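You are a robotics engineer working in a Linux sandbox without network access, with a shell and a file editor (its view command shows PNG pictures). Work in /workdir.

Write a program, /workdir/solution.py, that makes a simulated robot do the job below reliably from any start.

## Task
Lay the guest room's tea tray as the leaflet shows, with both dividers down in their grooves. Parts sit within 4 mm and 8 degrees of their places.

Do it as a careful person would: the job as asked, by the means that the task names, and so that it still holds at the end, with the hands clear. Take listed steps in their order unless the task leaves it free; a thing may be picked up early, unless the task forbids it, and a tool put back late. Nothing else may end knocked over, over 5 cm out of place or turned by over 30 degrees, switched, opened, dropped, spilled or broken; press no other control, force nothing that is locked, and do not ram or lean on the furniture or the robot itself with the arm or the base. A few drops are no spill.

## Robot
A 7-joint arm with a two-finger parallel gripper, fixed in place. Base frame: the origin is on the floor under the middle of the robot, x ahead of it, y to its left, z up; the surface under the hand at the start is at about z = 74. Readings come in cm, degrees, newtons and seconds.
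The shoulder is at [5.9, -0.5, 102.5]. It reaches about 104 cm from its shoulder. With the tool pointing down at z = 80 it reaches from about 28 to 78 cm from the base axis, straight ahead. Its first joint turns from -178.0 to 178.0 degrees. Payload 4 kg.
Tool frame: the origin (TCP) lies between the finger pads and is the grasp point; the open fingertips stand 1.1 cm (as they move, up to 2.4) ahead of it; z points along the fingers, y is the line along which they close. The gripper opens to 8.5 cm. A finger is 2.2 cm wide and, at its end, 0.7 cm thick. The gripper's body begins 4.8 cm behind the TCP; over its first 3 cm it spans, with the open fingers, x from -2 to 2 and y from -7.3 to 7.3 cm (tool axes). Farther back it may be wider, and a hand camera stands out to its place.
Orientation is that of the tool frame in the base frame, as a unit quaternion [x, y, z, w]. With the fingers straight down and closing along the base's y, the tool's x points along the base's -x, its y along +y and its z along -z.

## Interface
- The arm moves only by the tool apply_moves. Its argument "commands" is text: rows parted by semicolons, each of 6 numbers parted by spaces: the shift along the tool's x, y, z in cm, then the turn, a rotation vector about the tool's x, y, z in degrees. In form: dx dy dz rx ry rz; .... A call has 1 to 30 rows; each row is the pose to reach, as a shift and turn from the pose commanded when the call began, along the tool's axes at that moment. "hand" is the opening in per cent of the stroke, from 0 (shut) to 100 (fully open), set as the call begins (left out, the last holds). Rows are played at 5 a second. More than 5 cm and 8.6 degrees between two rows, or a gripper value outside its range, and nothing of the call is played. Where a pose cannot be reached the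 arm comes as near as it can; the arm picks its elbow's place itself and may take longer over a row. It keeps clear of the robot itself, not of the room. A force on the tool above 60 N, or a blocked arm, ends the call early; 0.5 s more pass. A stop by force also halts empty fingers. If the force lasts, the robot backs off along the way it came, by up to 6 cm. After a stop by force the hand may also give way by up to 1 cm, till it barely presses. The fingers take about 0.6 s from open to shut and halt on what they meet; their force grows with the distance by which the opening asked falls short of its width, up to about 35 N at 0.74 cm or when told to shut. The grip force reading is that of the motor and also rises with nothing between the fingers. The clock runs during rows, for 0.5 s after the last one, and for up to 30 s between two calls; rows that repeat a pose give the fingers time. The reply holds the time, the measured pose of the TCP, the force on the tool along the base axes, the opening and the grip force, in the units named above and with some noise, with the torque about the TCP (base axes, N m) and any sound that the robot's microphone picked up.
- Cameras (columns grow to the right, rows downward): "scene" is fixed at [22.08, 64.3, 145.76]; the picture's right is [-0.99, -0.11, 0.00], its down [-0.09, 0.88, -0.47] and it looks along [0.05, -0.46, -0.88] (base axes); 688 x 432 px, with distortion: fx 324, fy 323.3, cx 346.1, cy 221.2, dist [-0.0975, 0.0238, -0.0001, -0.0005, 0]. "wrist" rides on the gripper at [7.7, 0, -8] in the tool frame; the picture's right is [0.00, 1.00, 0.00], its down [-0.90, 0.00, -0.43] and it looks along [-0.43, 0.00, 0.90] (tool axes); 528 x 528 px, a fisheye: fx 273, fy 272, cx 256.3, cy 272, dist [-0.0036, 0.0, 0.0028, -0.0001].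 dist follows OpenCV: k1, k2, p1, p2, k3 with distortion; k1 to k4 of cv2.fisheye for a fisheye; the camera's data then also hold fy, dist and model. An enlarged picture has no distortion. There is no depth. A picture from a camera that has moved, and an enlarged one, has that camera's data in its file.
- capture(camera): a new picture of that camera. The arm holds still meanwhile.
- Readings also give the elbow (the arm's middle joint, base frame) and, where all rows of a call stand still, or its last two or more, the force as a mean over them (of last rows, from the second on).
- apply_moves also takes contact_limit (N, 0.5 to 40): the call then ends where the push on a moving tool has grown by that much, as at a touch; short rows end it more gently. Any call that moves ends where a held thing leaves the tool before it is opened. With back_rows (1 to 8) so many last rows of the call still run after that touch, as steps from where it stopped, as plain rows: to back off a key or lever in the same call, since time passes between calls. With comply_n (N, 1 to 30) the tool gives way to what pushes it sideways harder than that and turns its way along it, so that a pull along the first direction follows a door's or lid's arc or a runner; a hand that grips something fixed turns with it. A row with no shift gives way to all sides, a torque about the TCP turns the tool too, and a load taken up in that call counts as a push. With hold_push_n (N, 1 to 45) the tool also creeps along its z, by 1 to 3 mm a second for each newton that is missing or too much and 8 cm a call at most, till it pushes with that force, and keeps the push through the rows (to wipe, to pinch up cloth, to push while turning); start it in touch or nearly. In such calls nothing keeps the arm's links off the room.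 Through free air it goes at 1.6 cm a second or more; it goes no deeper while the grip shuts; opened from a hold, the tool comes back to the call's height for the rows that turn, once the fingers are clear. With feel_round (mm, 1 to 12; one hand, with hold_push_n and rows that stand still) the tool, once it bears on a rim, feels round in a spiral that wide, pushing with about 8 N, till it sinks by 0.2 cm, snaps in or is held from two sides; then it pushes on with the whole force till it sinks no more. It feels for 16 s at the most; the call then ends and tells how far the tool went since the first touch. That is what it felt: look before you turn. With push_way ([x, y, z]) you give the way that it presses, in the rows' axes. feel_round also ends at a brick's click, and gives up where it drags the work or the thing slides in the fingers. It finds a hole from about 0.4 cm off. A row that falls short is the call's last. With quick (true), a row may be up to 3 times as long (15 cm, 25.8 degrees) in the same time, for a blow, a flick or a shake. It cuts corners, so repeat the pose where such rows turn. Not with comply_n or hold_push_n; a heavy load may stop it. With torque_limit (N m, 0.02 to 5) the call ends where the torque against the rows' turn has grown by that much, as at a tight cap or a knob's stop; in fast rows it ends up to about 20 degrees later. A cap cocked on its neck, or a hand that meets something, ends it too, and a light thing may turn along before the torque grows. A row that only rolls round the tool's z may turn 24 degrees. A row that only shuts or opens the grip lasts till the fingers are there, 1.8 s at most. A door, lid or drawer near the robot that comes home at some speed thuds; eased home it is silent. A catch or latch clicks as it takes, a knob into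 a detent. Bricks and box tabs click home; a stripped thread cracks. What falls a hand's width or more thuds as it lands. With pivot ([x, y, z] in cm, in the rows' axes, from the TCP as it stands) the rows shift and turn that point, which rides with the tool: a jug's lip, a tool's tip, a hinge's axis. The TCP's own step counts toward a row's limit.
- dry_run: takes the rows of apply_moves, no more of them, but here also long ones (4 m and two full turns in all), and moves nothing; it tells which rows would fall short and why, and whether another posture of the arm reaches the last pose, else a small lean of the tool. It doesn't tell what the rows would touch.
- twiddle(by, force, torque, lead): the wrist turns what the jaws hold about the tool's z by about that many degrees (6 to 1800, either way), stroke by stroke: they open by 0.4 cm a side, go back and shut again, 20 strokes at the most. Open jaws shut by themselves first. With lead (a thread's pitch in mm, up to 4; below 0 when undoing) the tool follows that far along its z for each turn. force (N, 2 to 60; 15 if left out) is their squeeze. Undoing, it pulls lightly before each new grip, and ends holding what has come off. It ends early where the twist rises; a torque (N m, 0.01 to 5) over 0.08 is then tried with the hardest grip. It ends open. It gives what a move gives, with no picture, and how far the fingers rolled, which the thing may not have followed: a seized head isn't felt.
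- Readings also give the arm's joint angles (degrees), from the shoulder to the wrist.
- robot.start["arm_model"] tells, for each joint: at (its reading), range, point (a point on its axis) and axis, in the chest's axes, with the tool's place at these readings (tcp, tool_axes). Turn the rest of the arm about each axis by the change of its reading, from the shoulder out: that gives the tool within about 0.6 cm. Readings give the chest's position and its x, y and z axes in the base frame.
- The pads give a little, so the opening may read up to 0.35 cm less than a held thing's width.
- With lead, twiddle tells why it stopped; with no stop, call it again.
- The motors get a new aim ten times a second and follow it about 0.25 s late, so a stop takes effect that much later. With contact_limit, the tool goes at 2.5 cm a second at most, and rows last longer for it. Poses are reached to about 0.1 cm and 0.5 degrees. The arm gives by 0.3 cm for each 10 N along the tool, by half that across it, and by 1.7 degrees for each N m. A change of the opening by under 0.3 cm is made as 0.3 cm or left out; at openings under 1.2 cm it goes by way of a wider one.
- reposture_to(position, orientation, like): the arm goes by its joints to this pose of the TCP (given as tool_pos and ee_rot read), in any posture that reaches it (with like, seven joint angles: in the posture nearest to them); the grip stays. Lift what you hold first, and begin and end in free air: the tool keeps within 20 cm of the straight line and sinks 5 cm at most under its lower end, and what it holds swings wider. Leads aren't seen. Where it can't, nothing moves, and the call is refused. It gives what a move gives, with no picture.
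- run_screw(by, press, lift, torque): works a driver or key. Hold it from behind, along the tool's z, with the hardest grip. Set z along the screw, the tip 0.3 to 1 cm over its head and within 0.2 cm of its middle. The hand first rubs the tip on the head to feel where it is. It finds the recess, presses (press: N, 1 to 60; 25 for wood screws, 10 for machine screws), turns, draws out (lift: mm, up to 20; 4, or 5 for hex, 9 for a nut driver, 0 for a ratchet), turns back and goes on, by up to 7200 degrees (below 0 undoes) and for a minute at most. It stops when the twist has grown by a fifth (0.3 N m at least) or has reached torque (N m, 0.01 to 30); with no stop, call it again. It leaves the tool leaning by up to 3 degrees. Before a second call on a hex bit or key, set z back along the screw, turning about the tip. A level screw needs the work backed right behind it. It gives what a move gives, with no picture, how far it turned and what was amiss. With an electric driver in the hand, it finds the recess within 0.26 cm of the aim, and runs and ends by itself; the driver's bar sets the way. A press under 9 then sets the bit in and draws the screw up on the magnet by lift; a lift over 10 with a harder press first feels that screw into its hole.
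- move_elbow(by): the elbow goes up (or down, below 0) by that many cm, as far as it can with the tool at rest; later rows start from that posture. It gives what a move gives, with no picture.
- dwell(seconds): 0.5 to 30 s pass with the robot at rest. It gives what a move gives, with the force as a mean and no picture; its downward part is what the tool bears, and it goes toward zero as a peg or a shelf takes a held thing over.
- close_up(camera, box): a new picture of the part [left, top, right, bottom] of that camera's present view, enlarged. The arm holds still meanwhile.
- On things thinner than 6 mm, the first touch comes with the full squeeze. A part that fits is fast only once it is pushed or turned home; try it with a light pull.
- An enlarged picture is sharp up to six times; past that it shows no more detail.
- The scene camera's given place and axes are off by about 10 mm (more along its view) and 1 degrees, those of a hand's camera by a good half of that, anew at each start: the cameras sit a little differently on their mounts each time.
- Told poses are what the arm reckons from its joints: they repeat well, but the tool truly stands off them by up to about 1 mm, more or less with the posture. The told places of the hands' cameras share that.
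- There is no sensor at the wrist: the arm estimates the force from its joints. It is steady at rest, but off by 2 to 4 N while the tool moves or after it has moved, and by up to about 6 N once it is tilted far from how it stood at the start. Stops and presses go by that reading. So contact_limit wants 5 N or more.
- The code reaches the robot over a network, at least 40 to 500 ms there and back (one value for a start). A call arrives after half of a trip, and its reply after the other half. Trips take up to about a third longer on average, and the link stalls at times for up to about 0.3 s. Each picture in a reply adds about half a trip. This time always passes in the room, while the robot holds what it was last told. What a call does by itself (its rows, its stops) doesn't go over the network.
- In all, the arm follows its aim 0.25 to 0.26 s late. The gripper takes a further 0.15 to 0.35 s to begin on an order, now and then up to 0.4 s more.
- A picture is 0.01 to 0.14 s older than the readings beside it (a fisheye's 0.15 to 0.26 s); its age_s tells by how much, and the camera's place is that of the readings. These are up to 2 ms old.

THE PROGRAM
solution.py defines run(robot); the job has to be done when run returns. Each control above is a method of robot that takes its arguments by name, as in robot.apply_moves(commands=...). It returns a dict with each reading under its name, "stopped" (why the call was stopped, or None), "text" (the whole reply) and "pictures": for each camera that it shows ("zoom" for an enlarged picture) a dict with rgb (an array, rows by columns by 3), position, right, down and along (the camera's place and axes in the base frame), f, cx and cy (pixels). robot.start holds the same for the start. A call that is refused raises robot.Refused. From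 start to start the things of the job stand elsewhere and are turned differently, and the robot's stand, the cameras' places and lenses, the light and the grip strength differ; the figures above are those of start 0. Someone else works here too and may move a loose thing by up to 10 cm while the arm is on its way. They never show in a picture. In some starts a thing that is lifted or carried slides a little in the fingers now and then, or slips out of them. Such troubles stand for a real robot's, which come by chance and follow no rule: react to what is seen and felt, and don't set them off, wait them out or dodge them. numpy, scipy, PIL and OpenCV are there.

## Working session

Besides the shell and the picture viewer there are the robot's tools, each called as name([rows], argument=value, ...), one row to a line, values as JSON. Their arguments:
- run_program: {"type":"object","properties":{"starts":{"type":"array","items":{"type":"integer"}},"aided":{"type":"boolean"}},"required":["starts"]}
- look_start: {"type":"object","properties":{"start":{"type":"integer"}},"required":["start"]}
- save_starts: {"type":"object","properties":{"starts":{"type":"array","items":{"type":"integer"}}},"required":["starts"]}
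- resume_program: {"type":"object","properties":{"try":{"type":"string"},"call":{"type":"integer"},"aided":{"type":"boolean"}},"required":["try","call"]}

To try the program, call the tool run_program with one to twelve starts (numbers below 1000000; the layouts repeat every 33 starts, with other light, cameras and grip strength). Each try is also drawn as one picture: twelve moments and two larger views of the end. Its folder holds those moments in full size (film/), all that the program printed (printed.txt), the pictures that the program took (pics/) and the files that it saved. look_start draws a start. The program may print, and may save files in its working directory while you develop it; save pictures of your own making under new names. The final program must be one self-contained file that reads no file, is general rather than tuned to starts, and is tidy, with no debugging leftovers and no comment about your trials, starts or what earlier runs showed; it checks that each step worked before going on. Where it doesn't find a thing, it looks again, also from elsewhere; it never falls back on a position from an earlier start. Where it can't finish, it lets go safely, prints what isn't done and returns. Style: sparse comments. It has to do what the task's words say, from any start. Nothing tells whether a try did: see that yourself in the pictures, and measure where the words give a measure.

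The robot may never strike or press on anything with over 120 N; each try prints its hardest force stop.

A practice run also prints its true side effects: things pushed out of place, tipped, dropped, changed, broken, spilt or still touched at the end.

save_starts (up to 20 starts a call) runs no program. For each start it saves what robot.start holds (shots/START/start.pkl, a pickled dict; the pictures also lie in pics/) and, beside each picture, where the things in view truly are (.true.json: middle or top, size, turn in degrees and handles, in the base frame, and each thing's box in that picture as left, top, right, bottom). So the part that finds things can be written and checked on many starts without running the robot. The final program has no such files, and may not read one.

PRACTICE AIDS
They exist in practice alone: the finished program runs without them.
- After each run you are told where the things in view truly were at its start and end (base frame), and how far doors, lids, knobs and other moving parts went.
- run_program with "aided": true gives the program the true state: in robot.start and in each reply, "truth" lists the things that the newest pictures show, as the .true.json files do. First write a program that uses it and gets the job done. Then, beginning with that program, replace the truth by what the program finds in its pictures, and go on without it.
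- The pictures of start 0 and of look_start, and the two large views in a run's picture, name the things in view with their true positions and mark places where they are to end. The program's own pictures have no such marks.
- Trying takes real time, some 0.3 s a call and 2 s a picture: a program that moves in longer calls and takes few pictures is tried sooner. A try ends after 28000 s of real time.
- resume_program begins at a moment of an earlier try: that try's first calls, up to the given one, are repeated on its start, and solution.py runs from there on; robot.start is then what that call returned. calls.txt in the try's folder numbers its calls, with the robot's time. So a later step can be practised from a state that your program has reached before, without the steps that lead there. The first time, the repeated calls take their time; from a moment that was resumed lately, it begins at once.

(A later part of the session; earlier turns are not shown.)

run_program(starts=[50,52,53,54,55,38,42,73,77,80], aided=true)

```text
start 50: the program ran to its end; ended at 41 s after 23 calls; force stops 0; side effects: none; picture: runs/018_start50/film.png
truly, at the start (base frame, cm): divider middle [32.7, 57.1, 78.0], turned -45.0 degrees; small cup middle [24.7, 62.1, 78.1], turned 103.0 degrees; milk pot middle [21.1, 42.6, 76.2], turned -114.0 degrees; biscuit carton middle [8.8, 51.2, 75.8], turned 139.0 degrees; divider middle [35.2, 54.6, 78.0], turned -45.0 degrees; small cup middle [71.0, 18.7, 78.1], turned -164.0 degrees; milk pot middle [49.9, 10.3, 76.2], turned -45.0 degrees; biscuit carton middle [52.3, 5.6, 75.8], turned -139.0 degrees; tea stick carton middle [63.4, 9.3, 79.3], turned -144.0 degrees; coffee stick carton middle [35.9,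 72.0, 75.7], turned -101.0 degrees; sugar stick carton middle [58.3, 14.6, 79.3], turned 178.0 degrees; tea tray middle [44.5, 34.6, 77.4], turned -45.0 degrees; blue work board middle [42.8, 32.9, 75.4], turned -45.0 degrees; tea tray leaflet middle [66.6, 57.8, 87.3], turned -48.0 degrees
truly, at the end (base frame, cm): divider middle [32.7, 57.1, 78.0], turned -45.0 degrees; small cup middle [24.7, 62.1, 78.1], turned 103.0 degrees; milk pot middle [21.1, 42.6, 76.2], turned -114.0 degrees; biscuit carton middle [8.8, 51.2, 75.8], turned 139.0 degrees; divider middle [35.2, 54.6, 78.0], turned -45.0 degrees; small cup middle [71.0, 18.7, 78.1], turned -164.0 degrees; milk pot middle [49.9, 10.3, 76.2], turned -45.0 degrees; biscuit carton middle [52.3, 5.6, 75.8], turned -139.0 degrees; tea stick carton middle [63.4, 9.3, 79.3], turned -144.0 degrees; coffee stick carton middle [35.9, 72.0, 75.7], turned -101.0 degrees; sugar stick carton middle [58.3, 14.6, 79.3], turned 178.0 degrees; tea tray leaflet middle [66.6, 57.8, 87.3], turned -48.0 degrees; tea tray middle [44.5, 34.6, 77.4], turned -45.0 degrees; blue work board middle [42.8, 32.9, 75.4], turned -45.0 degrees
 23    40 *** Not done: left divider, right divider, tea carton, coffee carton, sugar carton, left milk pot, right milk pot, left biscuit carton, right biscuit carton, left cup, right cup

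start 52: the program ran to its end; ended at 44 s after 23 calls; force stops 0; side effects: none; picture: runs/018_start52/film.png
truly, at the start (base frame, cm): divider middle [36.2, 60.7, 78.0], turned -45.0 degrees; small cup middle [22.8, 50.8, 78.1], turned -9.0 degrees; milk pot middle [48.2, 57.8, 76.2], turned -157.0 degrees; biscuit carton middle [27.3, 33.5, 75.8], turned -98.0 degrees; divider middle [38.7, 58.1, 78.0], turned -45.0 degrees; small cup middle [72.6, 26.9, 78.1], turned -95.0 degrees; milk pot middle [56.3, 12.7, 76.2], turned -46.0 degrees; biscuit carton middle [64.6, 5.6, 75.8], turned -119.0 degrees; tea stick carton middle [67.0, 12.3, 79.3], turned -139.0 degrees; coffee stick carton middle [39.8, 76.2, 75.7], turned 45.0 degrees; sugar stick carton middle [60.0, 18.0, 79.3], turned 72.0 degrees; blue work board middle [46.3, 36.4, 75.4], turned -45.0 degrees; tea tray middle [48.1, 38.2, 77.4], turned -45.0 degrees
truly, at the end (base frame, cm): divider middle [36.2, 60.7, 78.0], turned -45.0 degrees; small cup middle [22.8, 50.8, 78.1], turned -9.0 degrees; milk pot middle [48.2, 57.8, 76.2], turned -157.0 degrees; biscuit carton middle [27.3, 33.5, 75.8], turned -98.0 degrees; divider middle [38.7, 58.1, 78.0], turned -45.0 degrees; small cup middle [72.6, 26.9, 78.1], turned -95.0 degrees; milk pot middle [56.3, 12.7, 76.2], turned -46.0 degrees; biscuit carton middle [64.6, 5.6, 75.8], turned -119.0 degrees; tea stick carton middle [67.0, 12.3, 79.3], turned -139.0 degrees; coffee stick carton middle [39.8, 76.2, 75.7], turned 45.0 degrees; sugar stick carton middle [60.0, 18.0, 79.3], turned 72.0 degrees; tea tray leaflet middle [72.8, 55.0, 87.3], turned -45.0 degrees; tea tray middle [48.1, 38.2, 77.4], turned -45.0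 degrees; blue work board middle [46.3, 36.4, 75.4], turned -45.0 degrees
 23    44 *** Not done: left divider, right divider, tea carton, coffee carton, sugar carton, left milk pot, right milk pot, left biscuit carton, right biscuit carton, left cup, right cup

start 53: the program ran to its end; ended at 40 s after 23 calls; force stops 0; side effects: none; picture: runs/018_start53/film.png
truly, at the start (base frame, cm): divider middle [39.7, 50.1, 78.0], turned -45.0 degrees; small cup middle [40.6, 11.7, 78.1], turned 122.0 degrees; milk pot middle [29.0, 45.1, 76.2], turned -134.0 degrees; biscuit carton middle [14.7, 43.1, 75.8], turned -52.0 degrees; divider middle [42.3, 47.5, 78.0], turned -45.0 degrees; small cup middle [76.5, 9.4, 78.1], turned 149.0 degrees; milk pot middle [59.5, 0.6, 76.2], turned -149.0 degrees; biscuit carton middle [63.5, -6.2, 75.8], turned -72.0 degrees; tea stick carton middle [71.1, 0.7, 79.3], turned 10.0 degrees; coffee stick carton middle [31.3, 60.3, 79.3], turned 109.0 degrees; sugar stick carton middle [63.3, 6.7, 79.3], turned -111.0 degrees; blue work board middle [49.9, 25.8, 75.4], turned -45.0 degrees; tea tray middle [51.6, 27.6, 77.4], turned -45.0 degrees
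truly, at the end (base frame, cm): divider middle [39.7, 50.1, 78.0], turned -45.0 degrees; small cup middle [40.6, 11.7, 78.1], turned 122.0 degrees; milk pot middle [29.0, 45.1, 76.2], turned -134.0 degrees; biscuit carton middle [14.7, 43.1, 75.8], turned -52.0 degrees; divider middle [42.3, 47.5, 78.0], turned -45.0 degrees; small cup middle [76.5, 9.4, 78.1], turned 149.0 degrees; milk pot middle [59.5, 0.6, 76.2], turned -149.0 degrees; biscuit carton middle [63.5, -6.2, 75.8], turned -72.0 degrees; tea stick carton middle [71.1, 0.7, 79.3], turned 10.0 degrees; coffee stick carton middle [31.3, 60.3, 79.3], turned 109.0 degrees; sugar stick carton middle [63.3, 6.7, 79.3], turned -111.0 degrees; tea tray leaflet middle [73.4, 49.1, 87.3], turned -56.0 degrees; tea tray middle [51.6, 27.6, 77.4], turned -45.0 degrees; blue work board middle [49.9, 25.8, 75.4], turned -45.0 degrees
 23    40 *** Not done: left divider, right divider, tea carton, coffee carton, sugar carton, left milk pot, right milk pot, left biscuit carton, right biscuit carton, left cup, right cup

start 54: the program ran to its end; ended at 40 s after 23 calls; force stops 0; side effects: none; picture: runs/018_start54/film.png
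truly, at the start (base frame, cm): divider middle [32.7, 50.1, 78.0], turned -45.0 degrees; small cup middle [40.5, 7.5, 78.1], turned -4.0 degrees; milk pot middle [13.6, 55.4, 75.7], turned 167.0 degrees; biscuit carton middle [15.4, 43.1, 75.8], turned -75.0 degrees; divider middle [35.2, 47.5, 78.0], turned -45.0 degrees; small cup middle [64.0, 9.2, 78.1], turned 46.0 degrees; milk pot middle [48.3, -0.1, 76.2], turned 175.0 degrees; biscuit carton middle [55.0, -5.9, 75.8], turned 167.0 degrees; tea stick carton middle [69.8, 3.7, 79.3], turned -30.0 degrees; coffee stick carton middle [25.8, 44.2, 79.3], turned -68.0 degrees; sugar stick carton middle [58.1, 1.6, 79.3], turned 27.0 degrees; tea tray middle [44.5, 27.6, 77.4], turned -45.0 degrees; blue work board middle [42.8, 25.8, 75.4], turned -45.0 degrees
truly, at the end (base frame, cm): divider middle [32.7, 50.1, 78.0], turned -45.0 degrees; small cup middle [40.5, 7.5, 78.1], turned -4.0 degrees; milk pot middle [13.6, 55.4, 75.7], turned 167.0 degrees; biscuit carton middle [15.4, 43.1, 75.8], turned -75.0 degrees; divider middle [35.2, 47.5, 78.0], turned -45.0 degrees; small cup middle [64.0, 9.2, 78.1], turned 46.0 degrees; milk pot middle [48.3, -0.1, 76.2], turned 175.0 degrees; biscuit carton middle [55.0, -5.9, 75.8], turned 167.0 degrees; tea stick carton middle [69.8, 3.7, 79.3], turned -30.0 degrees; coffee stick carton middle [25.8, 44.2, 79.3], turned -68.0 degrees; sugar stick carton middle [58.1, 1.6, 79.3], turned 27.0 degrees; tea tray leaflet middle [59.2, 55.6, 87.3], turned -37.0 degrees; tea tray middle [44.5, 27.6, 77.4], turned -45.0 degrees; blue work board middle [42.8, 25.8, 75.4], turned -45.0 degrees
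 23    40 *** Not done: left divider, right divider, tea carton, coffee carton, sugar carton, left milk pot, right milk pot, left biscuit carton, right biscuit carton, left cup, right cup

start 55: the program ran to its end; ended at 44 s after 23 calls; force stops 0; side effects: none; picture: runs/018_start55/film.png
truly, at the start (base frame, cm): divider middle [32.7, 64.2, 78.0], turned -45.0 degrees; small cup middle [18.6, 49.7, 78.1], turned -12.0 degrees; milk pot middle [29.3, 55.6, 76.2], turned -62.0 degrees; biscuit carton middle [10.6, 62.2, 75.8], turned 46.0 degrees; divider middle [35.2, 61.7, 78.0], turned -45.0 degrees; small cup middle [68.4, 29.7, 78.1], turned 100.0 degrees; milk pot middle [70.6, 18.5, 76.2], turned -167.0 degrees; biscuit carton middle [53.2, 10.3, 75.8], turned -125.0 degrees; tea stick carton middle [62.5, 19.9, 79.3], turned 5.0 degrees; coffee stick carton middle [29.1, 70.5, 79.3], turned 132.0 degrees; sugar stick carton middle [50.9, 18.0, 79.3], turned -74.0 degrees; tea tray middle [44.5, 41.7, 77.4], turned -45.0 degrees; blue work board middle [42.8, 40.0, 75.4], turned -45.0 degrees
truly, at the end (base frame, cm): divider middle [32.7, 64.2, 78.0], turned -45.0 degrees; small cup middle [18.6, 49.7, 78.1], turned -12.0 degrees; milk pot middle [29.3, 55.6, 76.2], turned -62.0 degrees; biscuit carton middle [10.6, 62.2, 75.8], turned 46.0 degrees; divider middle [35.2, 61.7, 78.0], turned -45.0 degrees; small cup middle [68.4, 29.7, 78.1], turned 100.0 degrees; milk pot middle [70.6, 18.5, 76.2], turned -167.0 degrees; biscuit carton middle [53.2, 10.3, 75.8], turned -125.0 degrees; tea stick carton middle [62.5, 19.9, 79.3], turned 5.0 degrees; coffee stick carton middle [29.1, 70.5, 79.3], turned 132.0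 degrees; sugar stick carton middle [50.9, 18.0, 79.3], turned -74.0 degrees; tea tray leaflet middle [61.0, 69.4, 87.3], turned -54.0 degrees; tea tray middle [44.5, 41.7, 77.4], turned -45.0 degrees; blue work board middle [42.8, 40.0, 75.4], turned -45.0 degrees
 23    44 *** Not done: left divider, right divider, tea carton, coffee carton, sugar carton, left milk pot, right milk pot, left biscuit carton, right biscuit carton, left cup, right cup

start 38: the program ran to its end; ended at 39 s after 23 calls; force stops 0; side effects: none; picture: runs/018_start38/film.png
truly, at the start (base frame, cm): divider middle [39.7, 50.1, 78.0], turned -45.0 degrees; small cup middle [30.8, 21.8, 78.1], turned -12.0 degrees; milk pot middle [27.4, 55.9, 76.2], turned 135.0 degrees; biscuit carton middle [18.1, 39.0, 75.8], turned -70.0 degrees; divider middle [42.3, 47.5, 78.0], turned -45.0 degrees; small cup middle [75.5, 14.2, 78.1], turned -11.0 degrees; milk pot middle [56.9, 3.2, 76.2], turned -45.0 degrees; biscuit carton middle [68.7, -2.5, 75.8], turned -24.0 degrees; tea stick carton middle [72.8, 4.2, 79.3], turned -49.0 degrees; coffee stick carton middle [28.1, 67.0, 75.7], turned 115.0 degrees; sugar stick carton middle [64.1, 7.1, 79.3], turned 47.0 degrees; blue work board middle [49.9, 25.8, 75.4], turned -45.0 degrees; tea tray middle [51.6, 27.6, 77.4], turned -45.0 degrees
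truly, at the end (base frame, cm): divider middle [39.7, 50.1, 78.0], turned -45.0 degrees; small cup middle [30.8, 21.8, 78.1], turned -12.0 degrees; milk pot middle [27.4, 55.9, 76.2], turned 135.0 degrees; biscuit carton middle [18.1, 39.0, 75.8], turned -70.0 degrees; divider middle [42.3, 47.5, 78.0], turned -45.0 degrees; small cup middle [75.5, 14.2, 78.1], turned -11.0 degrees; milk pot middle [56.9, 3.2, 76.2], turned -45.0 degrees; biscuit carton middle [68.7, -2.5, 75.8], turned -24.0 degrees; tea stick carton middle [72.8, 4.2, 79.3], turned -49.0 degrees; coffee stick carton middle [28.1, 67.0, 75.7], turned 115.0 degrees; sugar stick carton middle [64.1, 7.1, 79.3], turned 47.0 degrees; tea tray leaflet middle [70.2, 53.7, 87.3], turned -31.0 degrees; tea tray middle [51.6, 27.6, 77.4], turned -45.0 degrees; blue work board middle [49.9, 25.8, 75.4], turned -45.0 degrees
 23    39 *** Not done: left divider, right divider, tea carton, coffee carton, sugar carton, left milk pot, right milk pot, left biscuit carton, right biscuit carton, left cup, right cup

start 42: the program ran to its end; ended at 45 s after 23 calls; force stops 0; side effects: none; picture: runs/018_start42/film.png
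truly, at the start (base frame, cm): divider middle [43.3, 60.7, 78.0], turned -45.0 degrees; small cup middle [27.5, 39.6, 78.1], turned -154.0 degrees; milk pot middle [38.7, 33.3, 76.2], turned 150.0 degrees; biscuit carton middle [32.8, 58.5, 75.8], turned 63.0 degrees; divider middle [45.8, 58.1, 78.0], turned -45.0 degrees; small cup middle [74.5, 25.9, 78.1], turned 34.0 degrees; milk pot middle [60.5, 13.8, 76.2], turned -45.0 degrees; biscuit carton middle [85.1, 19.9, 75.8], turned -126.0 degrees; tea stick carton middle [70.1, 14.1, 79.3], turned -31.0 degrees; coffee stick carton middle [41.0, 69.7, 79.3], turned 39.0 degrees; sugar stick carton middle [62.9, 7.5, 79.3], turned -11.0 degrees; blue work board middle [53.4, 36.4, 75.4], turned -45.0 degrees; tea tray middle [55.2, 38.2, 77.4], turned -45.0 degrees
truly, at the end (base frame, cm): divider middle [43.3, 60.7, 78.0], turned -45.0 degrees; small cup middle [27.5, 39.6, 78.1], turned -154.0 degrees; milk pot middle [38.7, 33.3, 76.2], turned 150.0 degrees; biscuit carton middle [32.8, 58.5, 75.8], turned 63.0 degrees; divider middle [45.8, 58.1, 78.0], turned -45.0 degrees; small cup middle [74.5, 25.9, 78.1], turned 34.0 degrees; milk pot middle [60.5, 13.8, 76.2], turned -45.0 degrees; biscuit carton middle [85.1, 19.9, 75.8], turned -126.0 degrees; tea stick carton middle [70.1, 14.1, 79.3], turned -31.0 degrees; coffee stick carton middle [41.0, 69.7, 79.3], turned 39.0 degrees; sugar stick carton middle [62.9, 7.5, 79.3], turned -11.0 degrees; tea tray leaflet middle [70.9, 62.6, 87.3], turned -51.0 degrees; tea tray middle [55.2, 38.2, 77.4], turned -45.0 degrees; blue work board middle [53.4, 36.4, 75.4], turned -45.0 degrees
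 23    44 *** Not done: left divider, right divider, tea carton, coffee carton, sugar carton, left milk pot, right milk pot, left biscuit carton, right biscuit carton, left cup, right cup

start 73: the program ran to its end; ended at 41 s after 23 calls; force stops 0; side effects: none; picture: runs/018_start73/film.png
truly, at the start (base frame, cm): divider middle [32.7, 64.2, 78.0], turned -45.0 degrees; small cup middle [23.3, 53.8, 78.1], turned 69.0 degrees; milk pot middle [21.1, 63.6, 76.2], turned -49.0 degrees; biscuit carton middle [15.4, 67.3, 75.8], turned 22.0 degrees; divider middle [35.2, 61.7, 78.0], turned -45.0 degrees; small cup middle [73.0, 29.2, 78.1], turned 118.0 degrees; milk pot middle [49.9, 17.3, 76.2], turned -45.0 degrees; biscuit carton middle [59.4, 13.2, 75.8], turned -85.0 degrees; tea stick carton middle [63.0, 18.3, 79.3], turned 47.0 degrees; coffee stick carton middle [30.1, 75.7, 79.3], turned 139.0 degrees; sugar stick carton middle [64.1, 26.2, 79.3], turned 166.0 degrees; blue work board middle [42.8, 40.0, 75.4], turned -45.0 degrees; tea tray middle [44.5, 41.7, 77.4], turned -45.0 degrees
truly, at the end (base frame, cm): divider middle [32.7, 64.2, 78.0], turned -45.0 degrees; small cup middle [23.3, 53.8, 78.1], turned 69.0 degrees; milk pot middle [21.1, 63.6, 76.2], turned -49.0 degrees; biscuit carton middle [15.4, 67.3, 75.8], turned 22.0 degrees; divider middle [35.2, 61.7, 78.0], turned -45.0 degrees; small cup middle [73.0, 29.2, 78.1], turned 118.0 degrees; milk pot middle [49.9, 17.3, 76.2], turned -45.0 degrees; biscuit carton middle [59.4, 13.2, 75.8], turned -85.0 degrees; tea stick carton middle [63.0, 18.3, 79.3], turned 47.0 degrees; coffee stick carton middle [30.1, 75.7, 79.3], turned 139.0 degrees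; sugar stick carton middle [64.1, 26.2, 79.3], turned 166.0 degrees; tea tray leaflet middle [64.5, 64.7, 87.3], turned -39.0 degrees; tea tray middle [44.5, 41.7, 77.4], turned -45.0 degrees; blue work board middle [42.8, 40.0, 75.4], turned -45.0 degrees
 23    41 *** Not done: left divider, right divider, tea carton, coffee carton, sugar carton, left milk pot, right milk pot, left biscuit carton, right biscuit carton, left cup, right cup

start 77: the program ran to its end; ended at 44 s after 23 calls; force stops 0; side effects: none; picture: runs/018_start77/film.png
truly, at the start (base frame, cm): divider middle [32.7, 57.1, 78.0], turned -45.0 degrees; small cup middle [34.4, 21.9, 78.1], turned -45.0 degrees; milk pot middle [15.5, 60.0, 76.2], turned -3.0 degrees; biscuit carton middle [24.3, 31.3, 75.8], turned 137.0 degrees; divider middle [35.2, 54.6, 78.0], turned -45.0 degrees; small cup middle [68.8, 21.6, 78.1], turned 13.0 degrees; milk pot middle [51.3, 10.3, 76.2], turned 134.0 degrees; biscuit carton middle [62.9, 4.2, 75.8], turned 14.0 degrees; tea stick carton middle [66.5, 10.8, 79.3], turned 52.0 degrees; coffee stick carton middle [12.5, 49.7, 79.3], turned -32.0 degrees; sugar stick carton middle [60.7, 16.2, 79.3], turned -154.0 degrees; blue work board middle [42.8, 32.9, 75.4], turned -45.0 degrees; tea tray middle [44.5, 34.6, 77.4], turned -45.0 degrees
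truly, at the end (base frame, cm): divider middle [32.7, 57.1, 78.0], turned -45.0 degrees; small cup middle [34.4, 21.9, 78.1], turned -45.0 degrees; milk pot middle [15.5, 60.0, 76.2], turned -3.0 degrees; biscuit carton middle [24.3, 31.3, 75.8], turned 137.0 degrees; divider middle [35.2, 54.6, 78.0], turned -45.0 degrees; small cup middle [68.8, 21.6, 78.1], turned 13.0 degrees; milk pot middle [51.3, 10.3, 76.2], turned 134.0 degrees; biscuit carton middle [62.9, 4.2, 75.8], turned 14.0 degrees; tea stick carton middle [66.5, 10.8, 79.3], turned 52.0 degrees; coffee stick carton middle [12.5, 49.7, 79.3], turned -32.0 degrees; sugar stick carton middle [60.7, 16.2, 79.3], turned -154.0 degrees; tea tray leaflet middle [66.7, 57.9, 87.3], turned -47.0 degrees; tea tray middle [44.5, 34.6, 77.4], turned -45.0 degrees; blue work board middle [42.8, 32.9, 75.4], turned -45.0 degrees
 23    44 *** Not done: left divider, right divider, tea carton, coffee carton, sugar carton, left milk pot, right milk pot, left biscuit carton, right biscuit carton, left cup, right cup

start 80: the program ran to its end; ended at 43 s after 23 calls; force stops 0; side effects: none; picture: runs/018_start80/film.png
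truly, at the start (base frame, cm): divider middle [32.7, 57.1, 78.0], turned -45.0 degrees; small cup middle [26.5, 52.5, 78.1], turned -53.0 degrees; milk pot middle [24.3, 29.3, 76.2], turned -41.0 degrees; biscuit carton middle [33.0, 23.7, 75.8], turned -24.0 degrees; divider middle [35.2, 54.6, 78.0], turned -45.0 degrees; small cup middle [69.6, 22.0, 78.1], turned 46.0 degrees; milk pot middle [56.1, 10.7, 76.2], turned 47.0 degrees; biscuit carton middle [51.3, 6.5, 75.8], turned 103.0 degrees; tea stick carton middle [75.8, 17.5, 79.3], turned 166.0 degrees; coffee stick carton middle [23.2, 66.9, 79.3], turned 122.0 degrees; sugar stick carton middle [60.0, 18.2, 79.3], turned -162.0 degrees; tea tray middle [44.5, 34.6, 77.4], turned -45.0 degrees; blue work board middle [42.8, 32.9, 75.4], turned -45.0 degrees
truly, at the end (base frame, cm): divider middle [32.7, 57.1, 78.0], turned -45.0 degrees; small cup middle [26.5, 52.5, 78.1], turned -53.0 degrees; milk pot middle [24.3, 29.3, 76.2], turned -41.0 degrees; biscuit carton middle [33.0, 23.7, 75.8], turned -24.0 degrees; divider middle [35.2, 54.6, 78.0], turned -45.0 degrees; small cup middle [69.6, 22.0, 78.1], turned 46.0 degrees; milk pot middle [56.1, 10.7, 76.2], turned 47.0 degrees; biscuit carton middle [51.3, 6.5, 75.8], turned 103.0 degrees; tea stick carton middle [75.8, 17.5, 79.3], turned 166.0 degrees; coffee stick carton middle [23.2, 66.9, 79.3], turned 122.0 degrees; sugar stick carton middle [60.0, 18.2, 79.3], turned -162.0 degrees; tea tray leaflet middle [67.9, 55.7, 87.3], turned -53.0 degrees; tea tray middle [44.5, 34.6, 77.4], turned -45.0 degrees; blue work board middle [42.8, 32.9, 75.4], turned -45.0 degrees
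 23    43 *** Not done: left divider, right divider, tea carton, coffee carton, sugar carton, left milk pot, right milk pot, left biscuit carton, right biscuit carton, left cup, right cup
```

```bash
cd /workdir; ls; ls dev; wc -l dev/p*.py; ls /tmp/*.py | head -50; ls runs | tail -20
```

```text
__pycache__
dev
dev_010
dev_013
dev_014
dev_015
dev_016
pics
runs
shots
solution.py
start0
base.py
build.sh
cal_all.py
cases
cases.py
data.py
dbg.py
e1.py
e2.py
e3.py
e4.py
fit0.py
gather.py
lib.py
offline.py
old
p1_geometry.py
p2_shapes.py
p3_vision.py
p4_arm.py
p5_room.py
p6_plan.py
p7_task.py
pics.py
replay.py
tc.py
util.py
x1.py
x2.py
x3.py
x4.py
x5.py
x6.py
x7.py
  125 dev/p1_geometry.py
  298 dev/p2_shapes.py
  395 dev/p3_vision.py
  173 dev/p4_arm.py
  399 dev/p5_room.py
  157 dev/p6_plan.py
  243 dev/p7_task.py
    6 dev/pics.py
 1796 total
/tmp/c1.py
/tmp/c2.py
/tmp/c3.py
/tmp/c4.py
/tmp/ca.py
/tmp/ca2.py
/tmp/ca3.py
/tmp/calls.py
/tmp/cl.py
/tmp/cups.py
/tmp/cv.py
/tmp/e1.py
/tmp/e2.py
/tmp/e3.py
/tmp/e4.py
/tmp/e5.py
/tmp/e6.py
/tmp/e7.py
/tmp/e8.py
/tmp/ed.py
/tmp/f1.py
/tmp/f2.py
/tmp/fake.py
/tmp/fl.py
/tmp/fl2.py
/tmp/fl3.py
/tmp/g1.py
/tmp/gr.py
/tmp/gr2.py
/tmp/h.py
/tmp/ih.py
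/tmp/ih2.py
/tmp/ih3.py
/tmp/ih4.py
/tmp/ih5.py
/tmp/lp.py
/tmp/m.py
/tmp/m2.py
/tmp/pl.py
/tmp/pl2.py
/tmp/pl3.py
/tmp/po.py
/tmp/r.py
/tmp/reg.py
/tmp/s_dev.py
/tmp/sm.py
/tmp/t.py
/tmp/t10.py
/tmp/t11.py
/tmp/t12.py
016_start40
016_start42
016_start44
017_start16
017_start17
017_start18
017_start19
017_start20
017_start21
017_start22
018_start38
018_start42
018_start50
018_start52
018_start53
018_start54
018_start55
018_start73
018_start77
018_start80
```

```bash
cd /workdir; cat dev/p1*.py dev/p2*.py
```

```text
"""Lays the guest room's tea tray as its leaflet shows. Lengths are in cm, angles in degrees."""
import collections
import contextlib
import functools
import itertools

import cv2
import numpy as np
from scipy.spatial.transform import Rotation

ALONG, ACROSS, UP = np.eye(3)
NONE = np.zeros(3)
DOWN = np.diag([1., -1., -1.])


# ---------------------------------------------------------------- geometry

def rot(axis, angle):
    return Rotation.from_euler(axis, angle, degrees=True).as_matrix()


def turn(vector):
    return Rotation.from_rotvec(vector, degrees=True).as_matrix()


def turn_of(R):
    return Rotation.from_matrix(R).as_rotvec(degrees=True)


def pose(p=(0, 0, 0), R=np.eye(3)):
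    T = np.eye(4)
    T[:3, :3], T[:3, 3] = R, p
    return T


def inv(T):
    return pose(-T[:3, :3].T @ T[:3, 3], T[:3, :3].T)


def apply(T, points):
    return np.asarray(points, float) @ T[:3, :3].T + T[:3, 3]


def nudged(T, step):
    """T shifted and turned about its own origin, along the outer axes."""
    return pose(T[:3, 3] + step[:3], turn(step[3:]) @ T[:3, :3])


def raised(T, height):
    return pose(height * UP) @ T


def norm(v):
    return np.linalg.norm(v, axis=-1)


def unit(v):
    return v / (norm(v)[..., None] + 1e-9)


def wrap(angle):
    return (angle + 180) % 360 - 180


def angle_between(a, b):
    return np.degrees(np.arccos(np.clip(unit(a) @ unit(b), -1, 1)))


def spread(low, high, step):
    return np.linspace(low, high, int(np.ceil((high - low) / step - 1e-6)) + 1)


def grid(*axes):
    return np.stack(np.meshgrid(*axes, indexing='ij'), -1).reshape(-1, len(axes))


class Solid:
    """A box with rounded upright edges; a full rounding makes it a cylinder."""

    def __init__(self, centre, size, rounding=0., R=np.eye(3)):
        self.pose, self.half, self.rounding = pose(centre, R), np.array(size) / 2, rounding

    def at(self, T):
        T = T @ self.pose
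        return Solid(T[:3, 3], 2 * self.half, self.rounding, T[:3, :3])

    def distance(self, points):
        q = np.abs((points - self.pose[:3, 3]) @ self.pose[:3, :3]) - self.half
        x, y, z = q[..., 0] + self.rounding, q[..., 1] + self.rounding, q[..., 2]
        side = np.hypot(np.maximum(x, 0), np.maximum(y, 0)) + np.minimum(np.maximum(x, y), 0) - self.rounding
        return np.hypot(np.maximum(side, 0), np.maximum(z, 0)) + np.minimum(np.maximum(side, z), 0)

    def surface(self, step):
        points = grid(*[spread(-h, h, step) for h in self.half])
        points = points[(np.abs(points) > self.half - 1e-6).any(1)]
        if self.rounding:
            core = np.clip(points[:, :2], self.rounding - self.half[:2], self.half[:2] - self.rounding)
            out = points[:, :2] - core
            points[:, :2] = core + unit(out) * np.minimum(norm(out), self.rounding)[:, None]
        return apply(self.pose, points)

    def hides(self, points, eye, grow=0.):
        """Whether the solid lies between the points and the eye."""
        start = apply(inv(self.pose), points)
        ray = apply(inv(self.pose), eye) - start + 1e-9
        a, b = (-self.half - grow - start) / ray, (self.half + grow - start) / ray
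        near, far = np.minimum(a, b).max(1).clip(0), np.maximum(a, b).min(1).clip(None, 1)
        hit = near < far
        if self.rounding and hit.any():
            flat = ray[hit, :2]
            t = np.clip(-(start[hit, :2] * flat).sum(1) / (flat ** 2).sum(1), near[hit], far[hit])
            hit[hit] = self.distance(apply(self.pose, start[hit] + t[:, None] * ray[hit])) < grow + .001
        return hit


def placed(solids, T):
    return [solid.at(T) for solid in solids]


def clearance(points, solids):
    return min((solid.distance(points).min() for solid in solids), default=99.)


def near(solids, point, radius):
    return [solid for solid in solids if solid.distance(point) < radius]


# ---------------------------------------------------------------- what the things look like
# An edge sample is a row of five vectors: its point, its direction, the normals of the two faces
# that meet there, and the way from its brighter to its darker side (zero where that is open).

WHITE, GREEN, BROWN, YELLOW, RED, LID, WOOD, TRAY, BLUE = range(9)
# Hue, its tolerance, and the least and greatest saturation of each colour.
COLOURS = [(0, 360, -1, .17), (-148, 30, .2, 9), (-43, 28, .3, 9), (-85, 13, .16, 9), (-6, 15, .3, 9),
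           (142, 25, .36, 9), (-68, 16, .21, 9), (-33, 25, .1, .6), (135, 30, .12, 9)]


def edge_rows(*columns):
    return np.stack(np.broadcast_arrays(*[np.asarray(c, float) for c in columns]), -2)


def line(a, b, face, other, darker=NONE, step=.3, trim=.2):
    a, b = np.array(a, float), np.array(b, float)
    along = unit(b - a)
    return edge_rows(a + spread(trim, norm(b - a) - trim, step)[:, None] * along, along, face, other, darker)


def circle(radius, step=.3):
    angles = spread(0, 2 * np.pi, step / radius)[:-1]
    return np.stack([np.cos(angles), np.sin(angles), 0 * angles], 1)


def ring(centre, radius, face, wall=0, darker=0, step=.3):
    out = circle(radius, step)
    return edge_rows(centre + radius * out, np.cross(UP, out), face, wall * out if wall else face, darker * out)


def frame(centre, size, darker, step=.4, trim=.4):
    """The border of a level rectangle."""
    rows = []
    for axis, sign in itertools.product((0, 1), (-1, 1)):
        out, along = sign * np.eye(3)[axis], np.eye(3)[1 - axis] * size[1 - axis] / 2
        middle = centre + out * size[axis] / 2
        rows.append(line(middle - along, middle + along, UP, UP, darker * out, step, trim))
    return np.vstack(rows)


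def box_edges(size, trim=.2):
    half, axes, rows = np.array(size) / 2, np.eye(3), []
    for i, a, b in itertools.product(range(3), (-1, 1), (-1, 1)):
        if size[i] > 1:
            face, other = a * axes[i - 1], b * axes[i - 2]
            middle = (face + other) * half
            rows.append(line(middle - axes[i] * half, middle + axes[i] * half, face, other, trim=trim))
    return np.vstack(rows)


def box_skin(size, step=.55):
    half, points, normals = np.array(size) / 2, [], []
    for i, sign in itertools.product(range(3), (-1, 1)):
        face = grid(*[[sign * h] if k == i else spread(min(.3 - h, 0), max(h - .3, 0), step)
                      for k, h in enumerate(half)])
        points.append(face)
        normals.append(np.tile(sign * np.eye(3)[i], (len(face), 1)))
    return np.vstack(points), np.vstack(normals)


def band_edges(size, axis, limits, faces):
    """Both borders of a white band that crosses an axis of a box, on the given faces."""
    half, rows, across = np.array(size) / 2, [], np.eye(3)[axis]
    for face in np.array(faces, float):
        along = np.cross(face, across) * half
        for limit, sign in zip(limits, (-1, 1)):
            middle = face * half + limit * across
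            rows.append(line(middle - along, middle + along, face, face, sign * across))
    return np.vstack(rows)


# A way to take a thing: the fingers close along the axis on the point, which their tips pass by bite.
Hold = collections.namedtuple('Hold', 'axis width point bite cost aside', defaults=[0])


class Shape:
    """A thing's edges, colours and solids about its middle.

    Cones are rows of (r, z, r, z). Rests are the ways it can lie, each with the span of headings that
    look different; the first is the usual one. Alike are the turns that leave it the same. Rise is how far
    it has to move straight up to come free, sink how far it may slide home by its own weight, force the
    least grip that it wants, slack how far each finger opens to let it go, and cell the fineness with which
    it is searched for.
    """
    cones, is_round, handle = (), False, None
    rests = [(np.eye(3), 360)]
    alike = [np.eye(3), rot('z', 180)]
    rise, sink, force, slack, cell = 2., .45, 10, .45, .2

    def hull(self):
        return np.vstack([solid.surface(.6) for solid in self.solids])

    def levels(self):
        """One orientation for each side that it can lie on."""
        turns = [R @ alike for R, _ in self.rests for alike in self.alike]
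        return list({tuple(R[2].round(2) + 0): R for R in turns}.values())

    def outline(self, eye):
        sight = unit(eye - self.edges[:, 0])
        facing = np.maximum((self.edges[:, 2] * sight).sum(1), (self.edges[:, 3] * sight).sum(1))
        rows = [self.edges[facing > .18]]
        for r0, z0, r1, z1 in self.cones:
            seen_at = r0 + (r1 - r0) * (eye[2] - z0) / (z1 - z0)
            if abs(seen_at) < .7 * norm(eye[:2]):
                for sign in (-1, 1):
                    out = rot('z', sign * np.degrees(np.arccos(seen_at / norm(eye[:2])))) @ unit(eye * [1, 1, 0])
                    rows.append(line(r0 * out + z0 * UP, r1 * out + z1 * UP, NONE, NONE))
        rows = np.vstack(rows)
        for solid in self.solids[:1] if self.cones else self.solids:
            rows = rows[~solid.hides(rows[:, 0], eye, -.08)]
        return rows


class Carton(Shape):
    size = (3.4, 4.6, 8.8)
    rests = [(np.eye(3), 180), (rot('y', 90), 360), (rot('x', 90), 360), (rot('x', 180), 180)]
    holds = [Hold(axis, width, z * UP, bite, cost + extra + 12 * (1.4 - bite))
             for axis, width, cost in ((ACROSS, 4.6, 0), (ALONG, 3.4, 5))
             for z, extra in ((2, 0), (2.7, 10), (0, 15), (-2.3, 25)) for bite in (1.4, .9, .5)]
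    rise, force = 5., 3

    def __init__(self, name, colour):
        self.name, self.colour = name, colour
        sides = [(1, 0, 0), (-1, 0, 0), (0, 1, 0), (0, -1, 0)]
        self.edges = np.vstack([box_edges(self.size), band_edges(self.size, 2, (.6, 3.62), sides),
                                band_edges(self.size, 1, (-.92, .92), [UP])])
        self.skin, self.normals = box_skin(self.size)
        y, z = self.skin[:, 1], self.skin[:, 2]
        self.paint = np.where(((z > .6) & (z < 3.62)) | ((z > 4.3) & (np.abs(y) < .92)), WHITE, colour)
        self.solids = [Solid(NONE, self.size)]


class Biscuit(Shape):
    name, size, colour = 'biscuit carton', (6.2, 3., 1.8), RED
    rests = [(np.eye(3), 360), (rot('x', 90), 360), (rot('y', 90), 360)]
    alike = Shape.alike + [rot('x', 180), rot('y', 180)]
    # Its ends dent easily.
    holds = [Hold(axis, width, NONE, bite, cost + extra)
             for axis, width, cost in ((ACROSS, 3., 0), (UP, 1.8, 10), (ALONG, 6.2, 150))
             for bite, extra in ((.6, 0), (.4, 5), (.2, 10), (-.1, 30), (-.4, 60))]
    force, slack = 3, .2

    def __init__(self):
        self.edges = np.vstack([box_edges(self.size), band_edges(self.size, 0, (-.88, 2.75), [UP, (0, -1, 0)]),
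                                band_edges(self.size, 0, (-2.75, .88), [(0, 1, 0), -UP])])
        self.skin, self.normals = box_skin(self.size)
        x = self.skin[:, 0] * np.where(self.normals @ [0, 1, -1] > 0, -1, 1)
        self.paint = np.where((x > -.88) & (x < 2.75), WHITE, RED)
        self.solids = [Solid(NONE, self.size)]


class Divider(Shape):
    name, size, colour = 'divider', (.4, 5.6, 5.), WOOD
    rests = [(rot('y', 90), 180)]
    alike = Biscuit.alike
    holds = ([Hold(ACROSS, 5.6, end * z * UP, bite, cost)
              for end in (-1, 1) for z, bite, cost in ((.9, 1.4, 0), (1.4, 1, 15), (1.9, .6, 30))]
             + [Hold(ALONG, .4, NONE, bite, 40 - 20 * bite) for bite in (.5, -.2, -.9, -1.5)]
             # Lying flat, it is pinched between the corners of the fingertips.
             + [Hold(ACROSS, 5.6, z * UP, .15, 90, aside) for z in (-1.6, 1.6) for aside in (-1.1, 1.1)]
             + [Hold(UP, 5., NONE, .15, 100, aside) for aside in (-1.1, 1.1)])
    rise, sink = 5., 1.4

    def __init__(self):
        self.edges = box_edges(self.size, trim=.45)
        self.skin, self.normals = box_skin(self.size)
        self.paint = np.full(len(self.skin), WOOD)
        self.solids = [Solid(NONE, self.size[::-1], .4, rot('y', 90))]

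    def outline(self, eye):
        rows = [super().outline(eye)]
        for corner, sign in itertools.product(grid([0], [-2.4, 2.4], [-2.1, 2.1]), (-1, 1)):
            out = sign * unit(np.cross(ALONG, eye - corner))
            if (out * corner)[1:].min() > 0:
                rows.append(line(corner + .4 * out - .1 * ALONG, corner + .4 * out + .1 * ALONG, NONE, NONE, NONE, .07, 0))
        return np.vstack(rows)


class Pot(Shape):
    name, size, colour = 'milk pot', (3.8, 3.8, 2.5), LID
    cones, is_round = [(1.45, -1.25, 1.75, 1.1)], True
    rests = [(np.eye(3), 1), (rot('y', 80), 360), (rot('y', 180), 1)]
    alike = [rot('z', a) for a in range(0, 360, 20)]
    holds = [Hold(rot('z', a) @ ALONG, width, z * UP, bite, cost) for a in range(0, 180, 20)
             for width, z, bite, cost in ((3.8, 1.1, 1.7, 0), (3.8, 1.1, 1.2, 8), (3.8, 1.1, .6, 20), (3.1, -.5, .5, 50))]

    def __init__(self):
        self.edges = np.vstack([ring(1.3 * UP, 1.93, UP, 1, step=.2), ring(-1.25 * UP, 1.45, -UP, 1)])
        lid = np.vstack([r * circle(r, .45) for r in (.6, 1.2, 1.6)]) + 1.25 * UP
        out = circle(1.6, .6)
        self.skin = np.vstack([lid, 1.5 * out - .7 * UP, 1.65 * out + .4 * UP, out - 1.25 * UP])
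        self.normals = np.vstack([np.tile(UP, (len(lid), 1)), out, out, np.tile(-UP, (len(out), 1))])
        self.paint = np.where(np.arange(len(self.skin)) < len(lid), LID, WHITE)
        self.solids = [Solid(1.1 * UP, (3.8, 3.8, .3), 1.9), Solid(.4 * UP, (3.3, 3.3, 1.6), 1.65),
                       Solid(NONE, (2.9, 2.9, 2.5), 1.45)]


class Handle(Shape):
    """A cup's handle, in the cup's frame."""
    name, colour, thickness = 'handle', WHITE, .52

    def __init__(self, body):
        bend = np.radians(spread(-90, 90, 10))
        self.core = np.array([(x, 0, -1.56) for x in (3.2, 3.5, 3.8)]
                             + [(4.08 + 1.85 * np.cos(a), 0, .29 + 1.85 * np.sin(a)) for a in bend]
                             + [(x, 0, 2.14) for x in (3.8, 3.5, 3.2)])
        self.skin, self.body = np.tile(self.core, (3, 1)), body
        self.normals, self.paint = np.repeat([UP, ACROSS, -ACROSS], len(self.core), 0), np.full(len(self.skin), WHITE)

    def outline(self, eye):
        sight = unit(eye - self.core[12])
        out = unit(np.cross(unit(np.gradient(self.core, axis=0)), sight))
        ahead = unit(ALONG - sight[0] * sight)
        fan = np.array([turn(sight * a) @ ahead for a in (-60, -30, 0, 30, 60)])
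        middles = np.vstack([self.core, self.core, np.tile(self.core[(self.core @ ahead).argmax()], (5, 1))])
        out = np.vstack([out, -out, fan])
        points = middles + self.thickness * out
        free = norm(np.cross(points[:, None] - self.core, sight)).min(1) > self.thickness - .06
        return edge_rows(points, np.cross(out, sight), NONE, NONE, NONE)[free & ~self.body.hides(points, eye, -.08)]


class Cup(Shape):
    """The handle points along x."""
    name, size, colour = 'cup', (5.7, 5.7, 6.4), WHITE
    cones = [(2.7, -2.6, 2.9, 3.2)]
    rests = [(np.eye(3), 360), (rot('x', 90) @ rot('z', -21), 360), (rot('x', 90) @ rot('z', 201), 360)]
    alike = levels = [np.eye(3)]
    holds = [Hold(rot('z', a) @ ACROSS, 5.7, z * UP, bite, abs(a) / 4 + cost)
             for a in range(-60, 61, 15) for z, bite, cost in ((1.7, 1.6, 0), (2.2, 1.2, 12), (2.4, .8, 30))]

    def __init__(self):
        self.edges = np.vstack([ring(3.2 * UP, 2.9, UP, 1), ring(3.2 * UP, 2.54, UP, 0, -1),
                                ring(-2.95 * UP, 2.64, -UP, 1.8)])
        self.bottom = ring(-2.6 * UP, 2.35, UP, step=.4)
        self.solids = [Solid(.2 * UP, (5.6, 5.6, 6), 2.8), Solid(-2.9 * UP, (5.2, 5.2, .6), 2.6),
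                       Solid((4.2, 0, .29), (4.5, 4.7, 1.05), 2.2, rot('x', 90))]
        self.handle, out = Handle(self.solids[0]), circle(2.7, .6)
        mouth = np.vstack([2.7 * out, 2 * out, out[::2]]) + 3.2 * UP
        wall = np.vstack([2.7 * out + z * UP for z in (-2, 0, 2)])
        top = np.vstack([mouth, self.handle.core])
        self.skin = np.vstack([top, wall, 2 * out - 3.2 * UP])
        self.normals = np.vstack([np.tile(UP, (len(top), 1)), out, out, out, np.tile(-UP, (len(out), 1))])
        self.paint = np.full(len(self.skin), WHITE)

    def outline(self, eye):
        at_rim = self.bottom[:, 0] + (eye - self.bottom[:, 0]) * 5.8 / max(eye[2] + 2.6, .1)
        return np.vstack([super().outline(eye), self.handle.outline(eye), self.bottom[norm(at_rim[:, :2]) < 2.4]])


class Rack(Shape):
    """The dividers' stand, about the middle of its underside."""
    name, size, colour = 'rack', (6.9, 7.4, 2), WOOD
    rests = [(np.eye(3), 180)]

    def __init__(self):
        self.edges = np.vstack([frame(2 * UP, (6.85, 7.3), 0)] + [frame((x, 0, 5.6), (.4, 5.6), 0) for x in (-1.8, 1.8)])
        self.skin = grid(spread(-3, 3, .6), spread(-3.2, 3.2, .8), [2.])
        self.normals, self.paint = np.tile(UP, (len(self.skin), 1)), np.full(len(self.skin), WOOD)
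        self.solids = [Solid(UP, (6.9, 7.4, 2))]


class Tray(Shape):
    """Its origin is the middle of its underside; y points to the box. Its first two solids are floors."""
    name, size, colour = 'tray', (30, 20, 1.5), TRAY
    cell = .6

    def __init__(self):
        rows = [frame((0, 0, 1.5), (29.85, 19.83), 1, .6, 1.),
                frame((0, 5.8, 4.95), (16.43, 6.85), 1), frame((0, 5.8, 4.95), (15.53, 6.11), -1)]
        for side in (-1, 1):
            rows += [ring((9.8 * side, -4.8, 1.5), 3.1, UP, 0, -1, .4),
                     ring((12.4 * side, 5.8, 1.5), 1.82, UP, 0, -1, .4),
                     frame((2.4 * side, -5, 1.5), (3.6, 6.8), -1)]
        self.edges = np.vstack(rows)
        self.skin = grid(spread(-14, 14, 2), spread(-9, 9, 2), [1.5])
        self.normals, self.paint = np.tile(UP, (len(self.skin), 1)), np.full(len(self.skin), TRAY)
        self.solids = [Solid((0, 0, .75), self.size), Solid((0, 5.8, 1), (16.5, 7, 2))]
        for side in (-1, 1):
            self.solids += [Solid((0, 5.8 + 3.2 * side, 2.5), (16.5, .6, 5)), Solid((7.95 * side, 5.8, 2.5), (.6, 7, 5))]


class Board(Shape):
    """Its origin is the middle of its top."""
    name, size = 'board', (78, 34, .9)

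    def __init__(self):
        self.edges = frame(NONE, self.size, 0, 1., 3.)
        self.solids = [Solid(-.45 * UP, self.size)]


def offset(shape, T, goal):
    """How far a thing is from a goal: the shift and the least turn."""
    turns = [norm(turn_of(T[:3, :3] @ R @ goal[:3, :3].T)) for R in shape.alike]
    return norm(T[:3, 3] - goal[:3, 3]), angle_between(T[:3, 2], goal[:3, 2]) if shape.is_round else min(turns)
```

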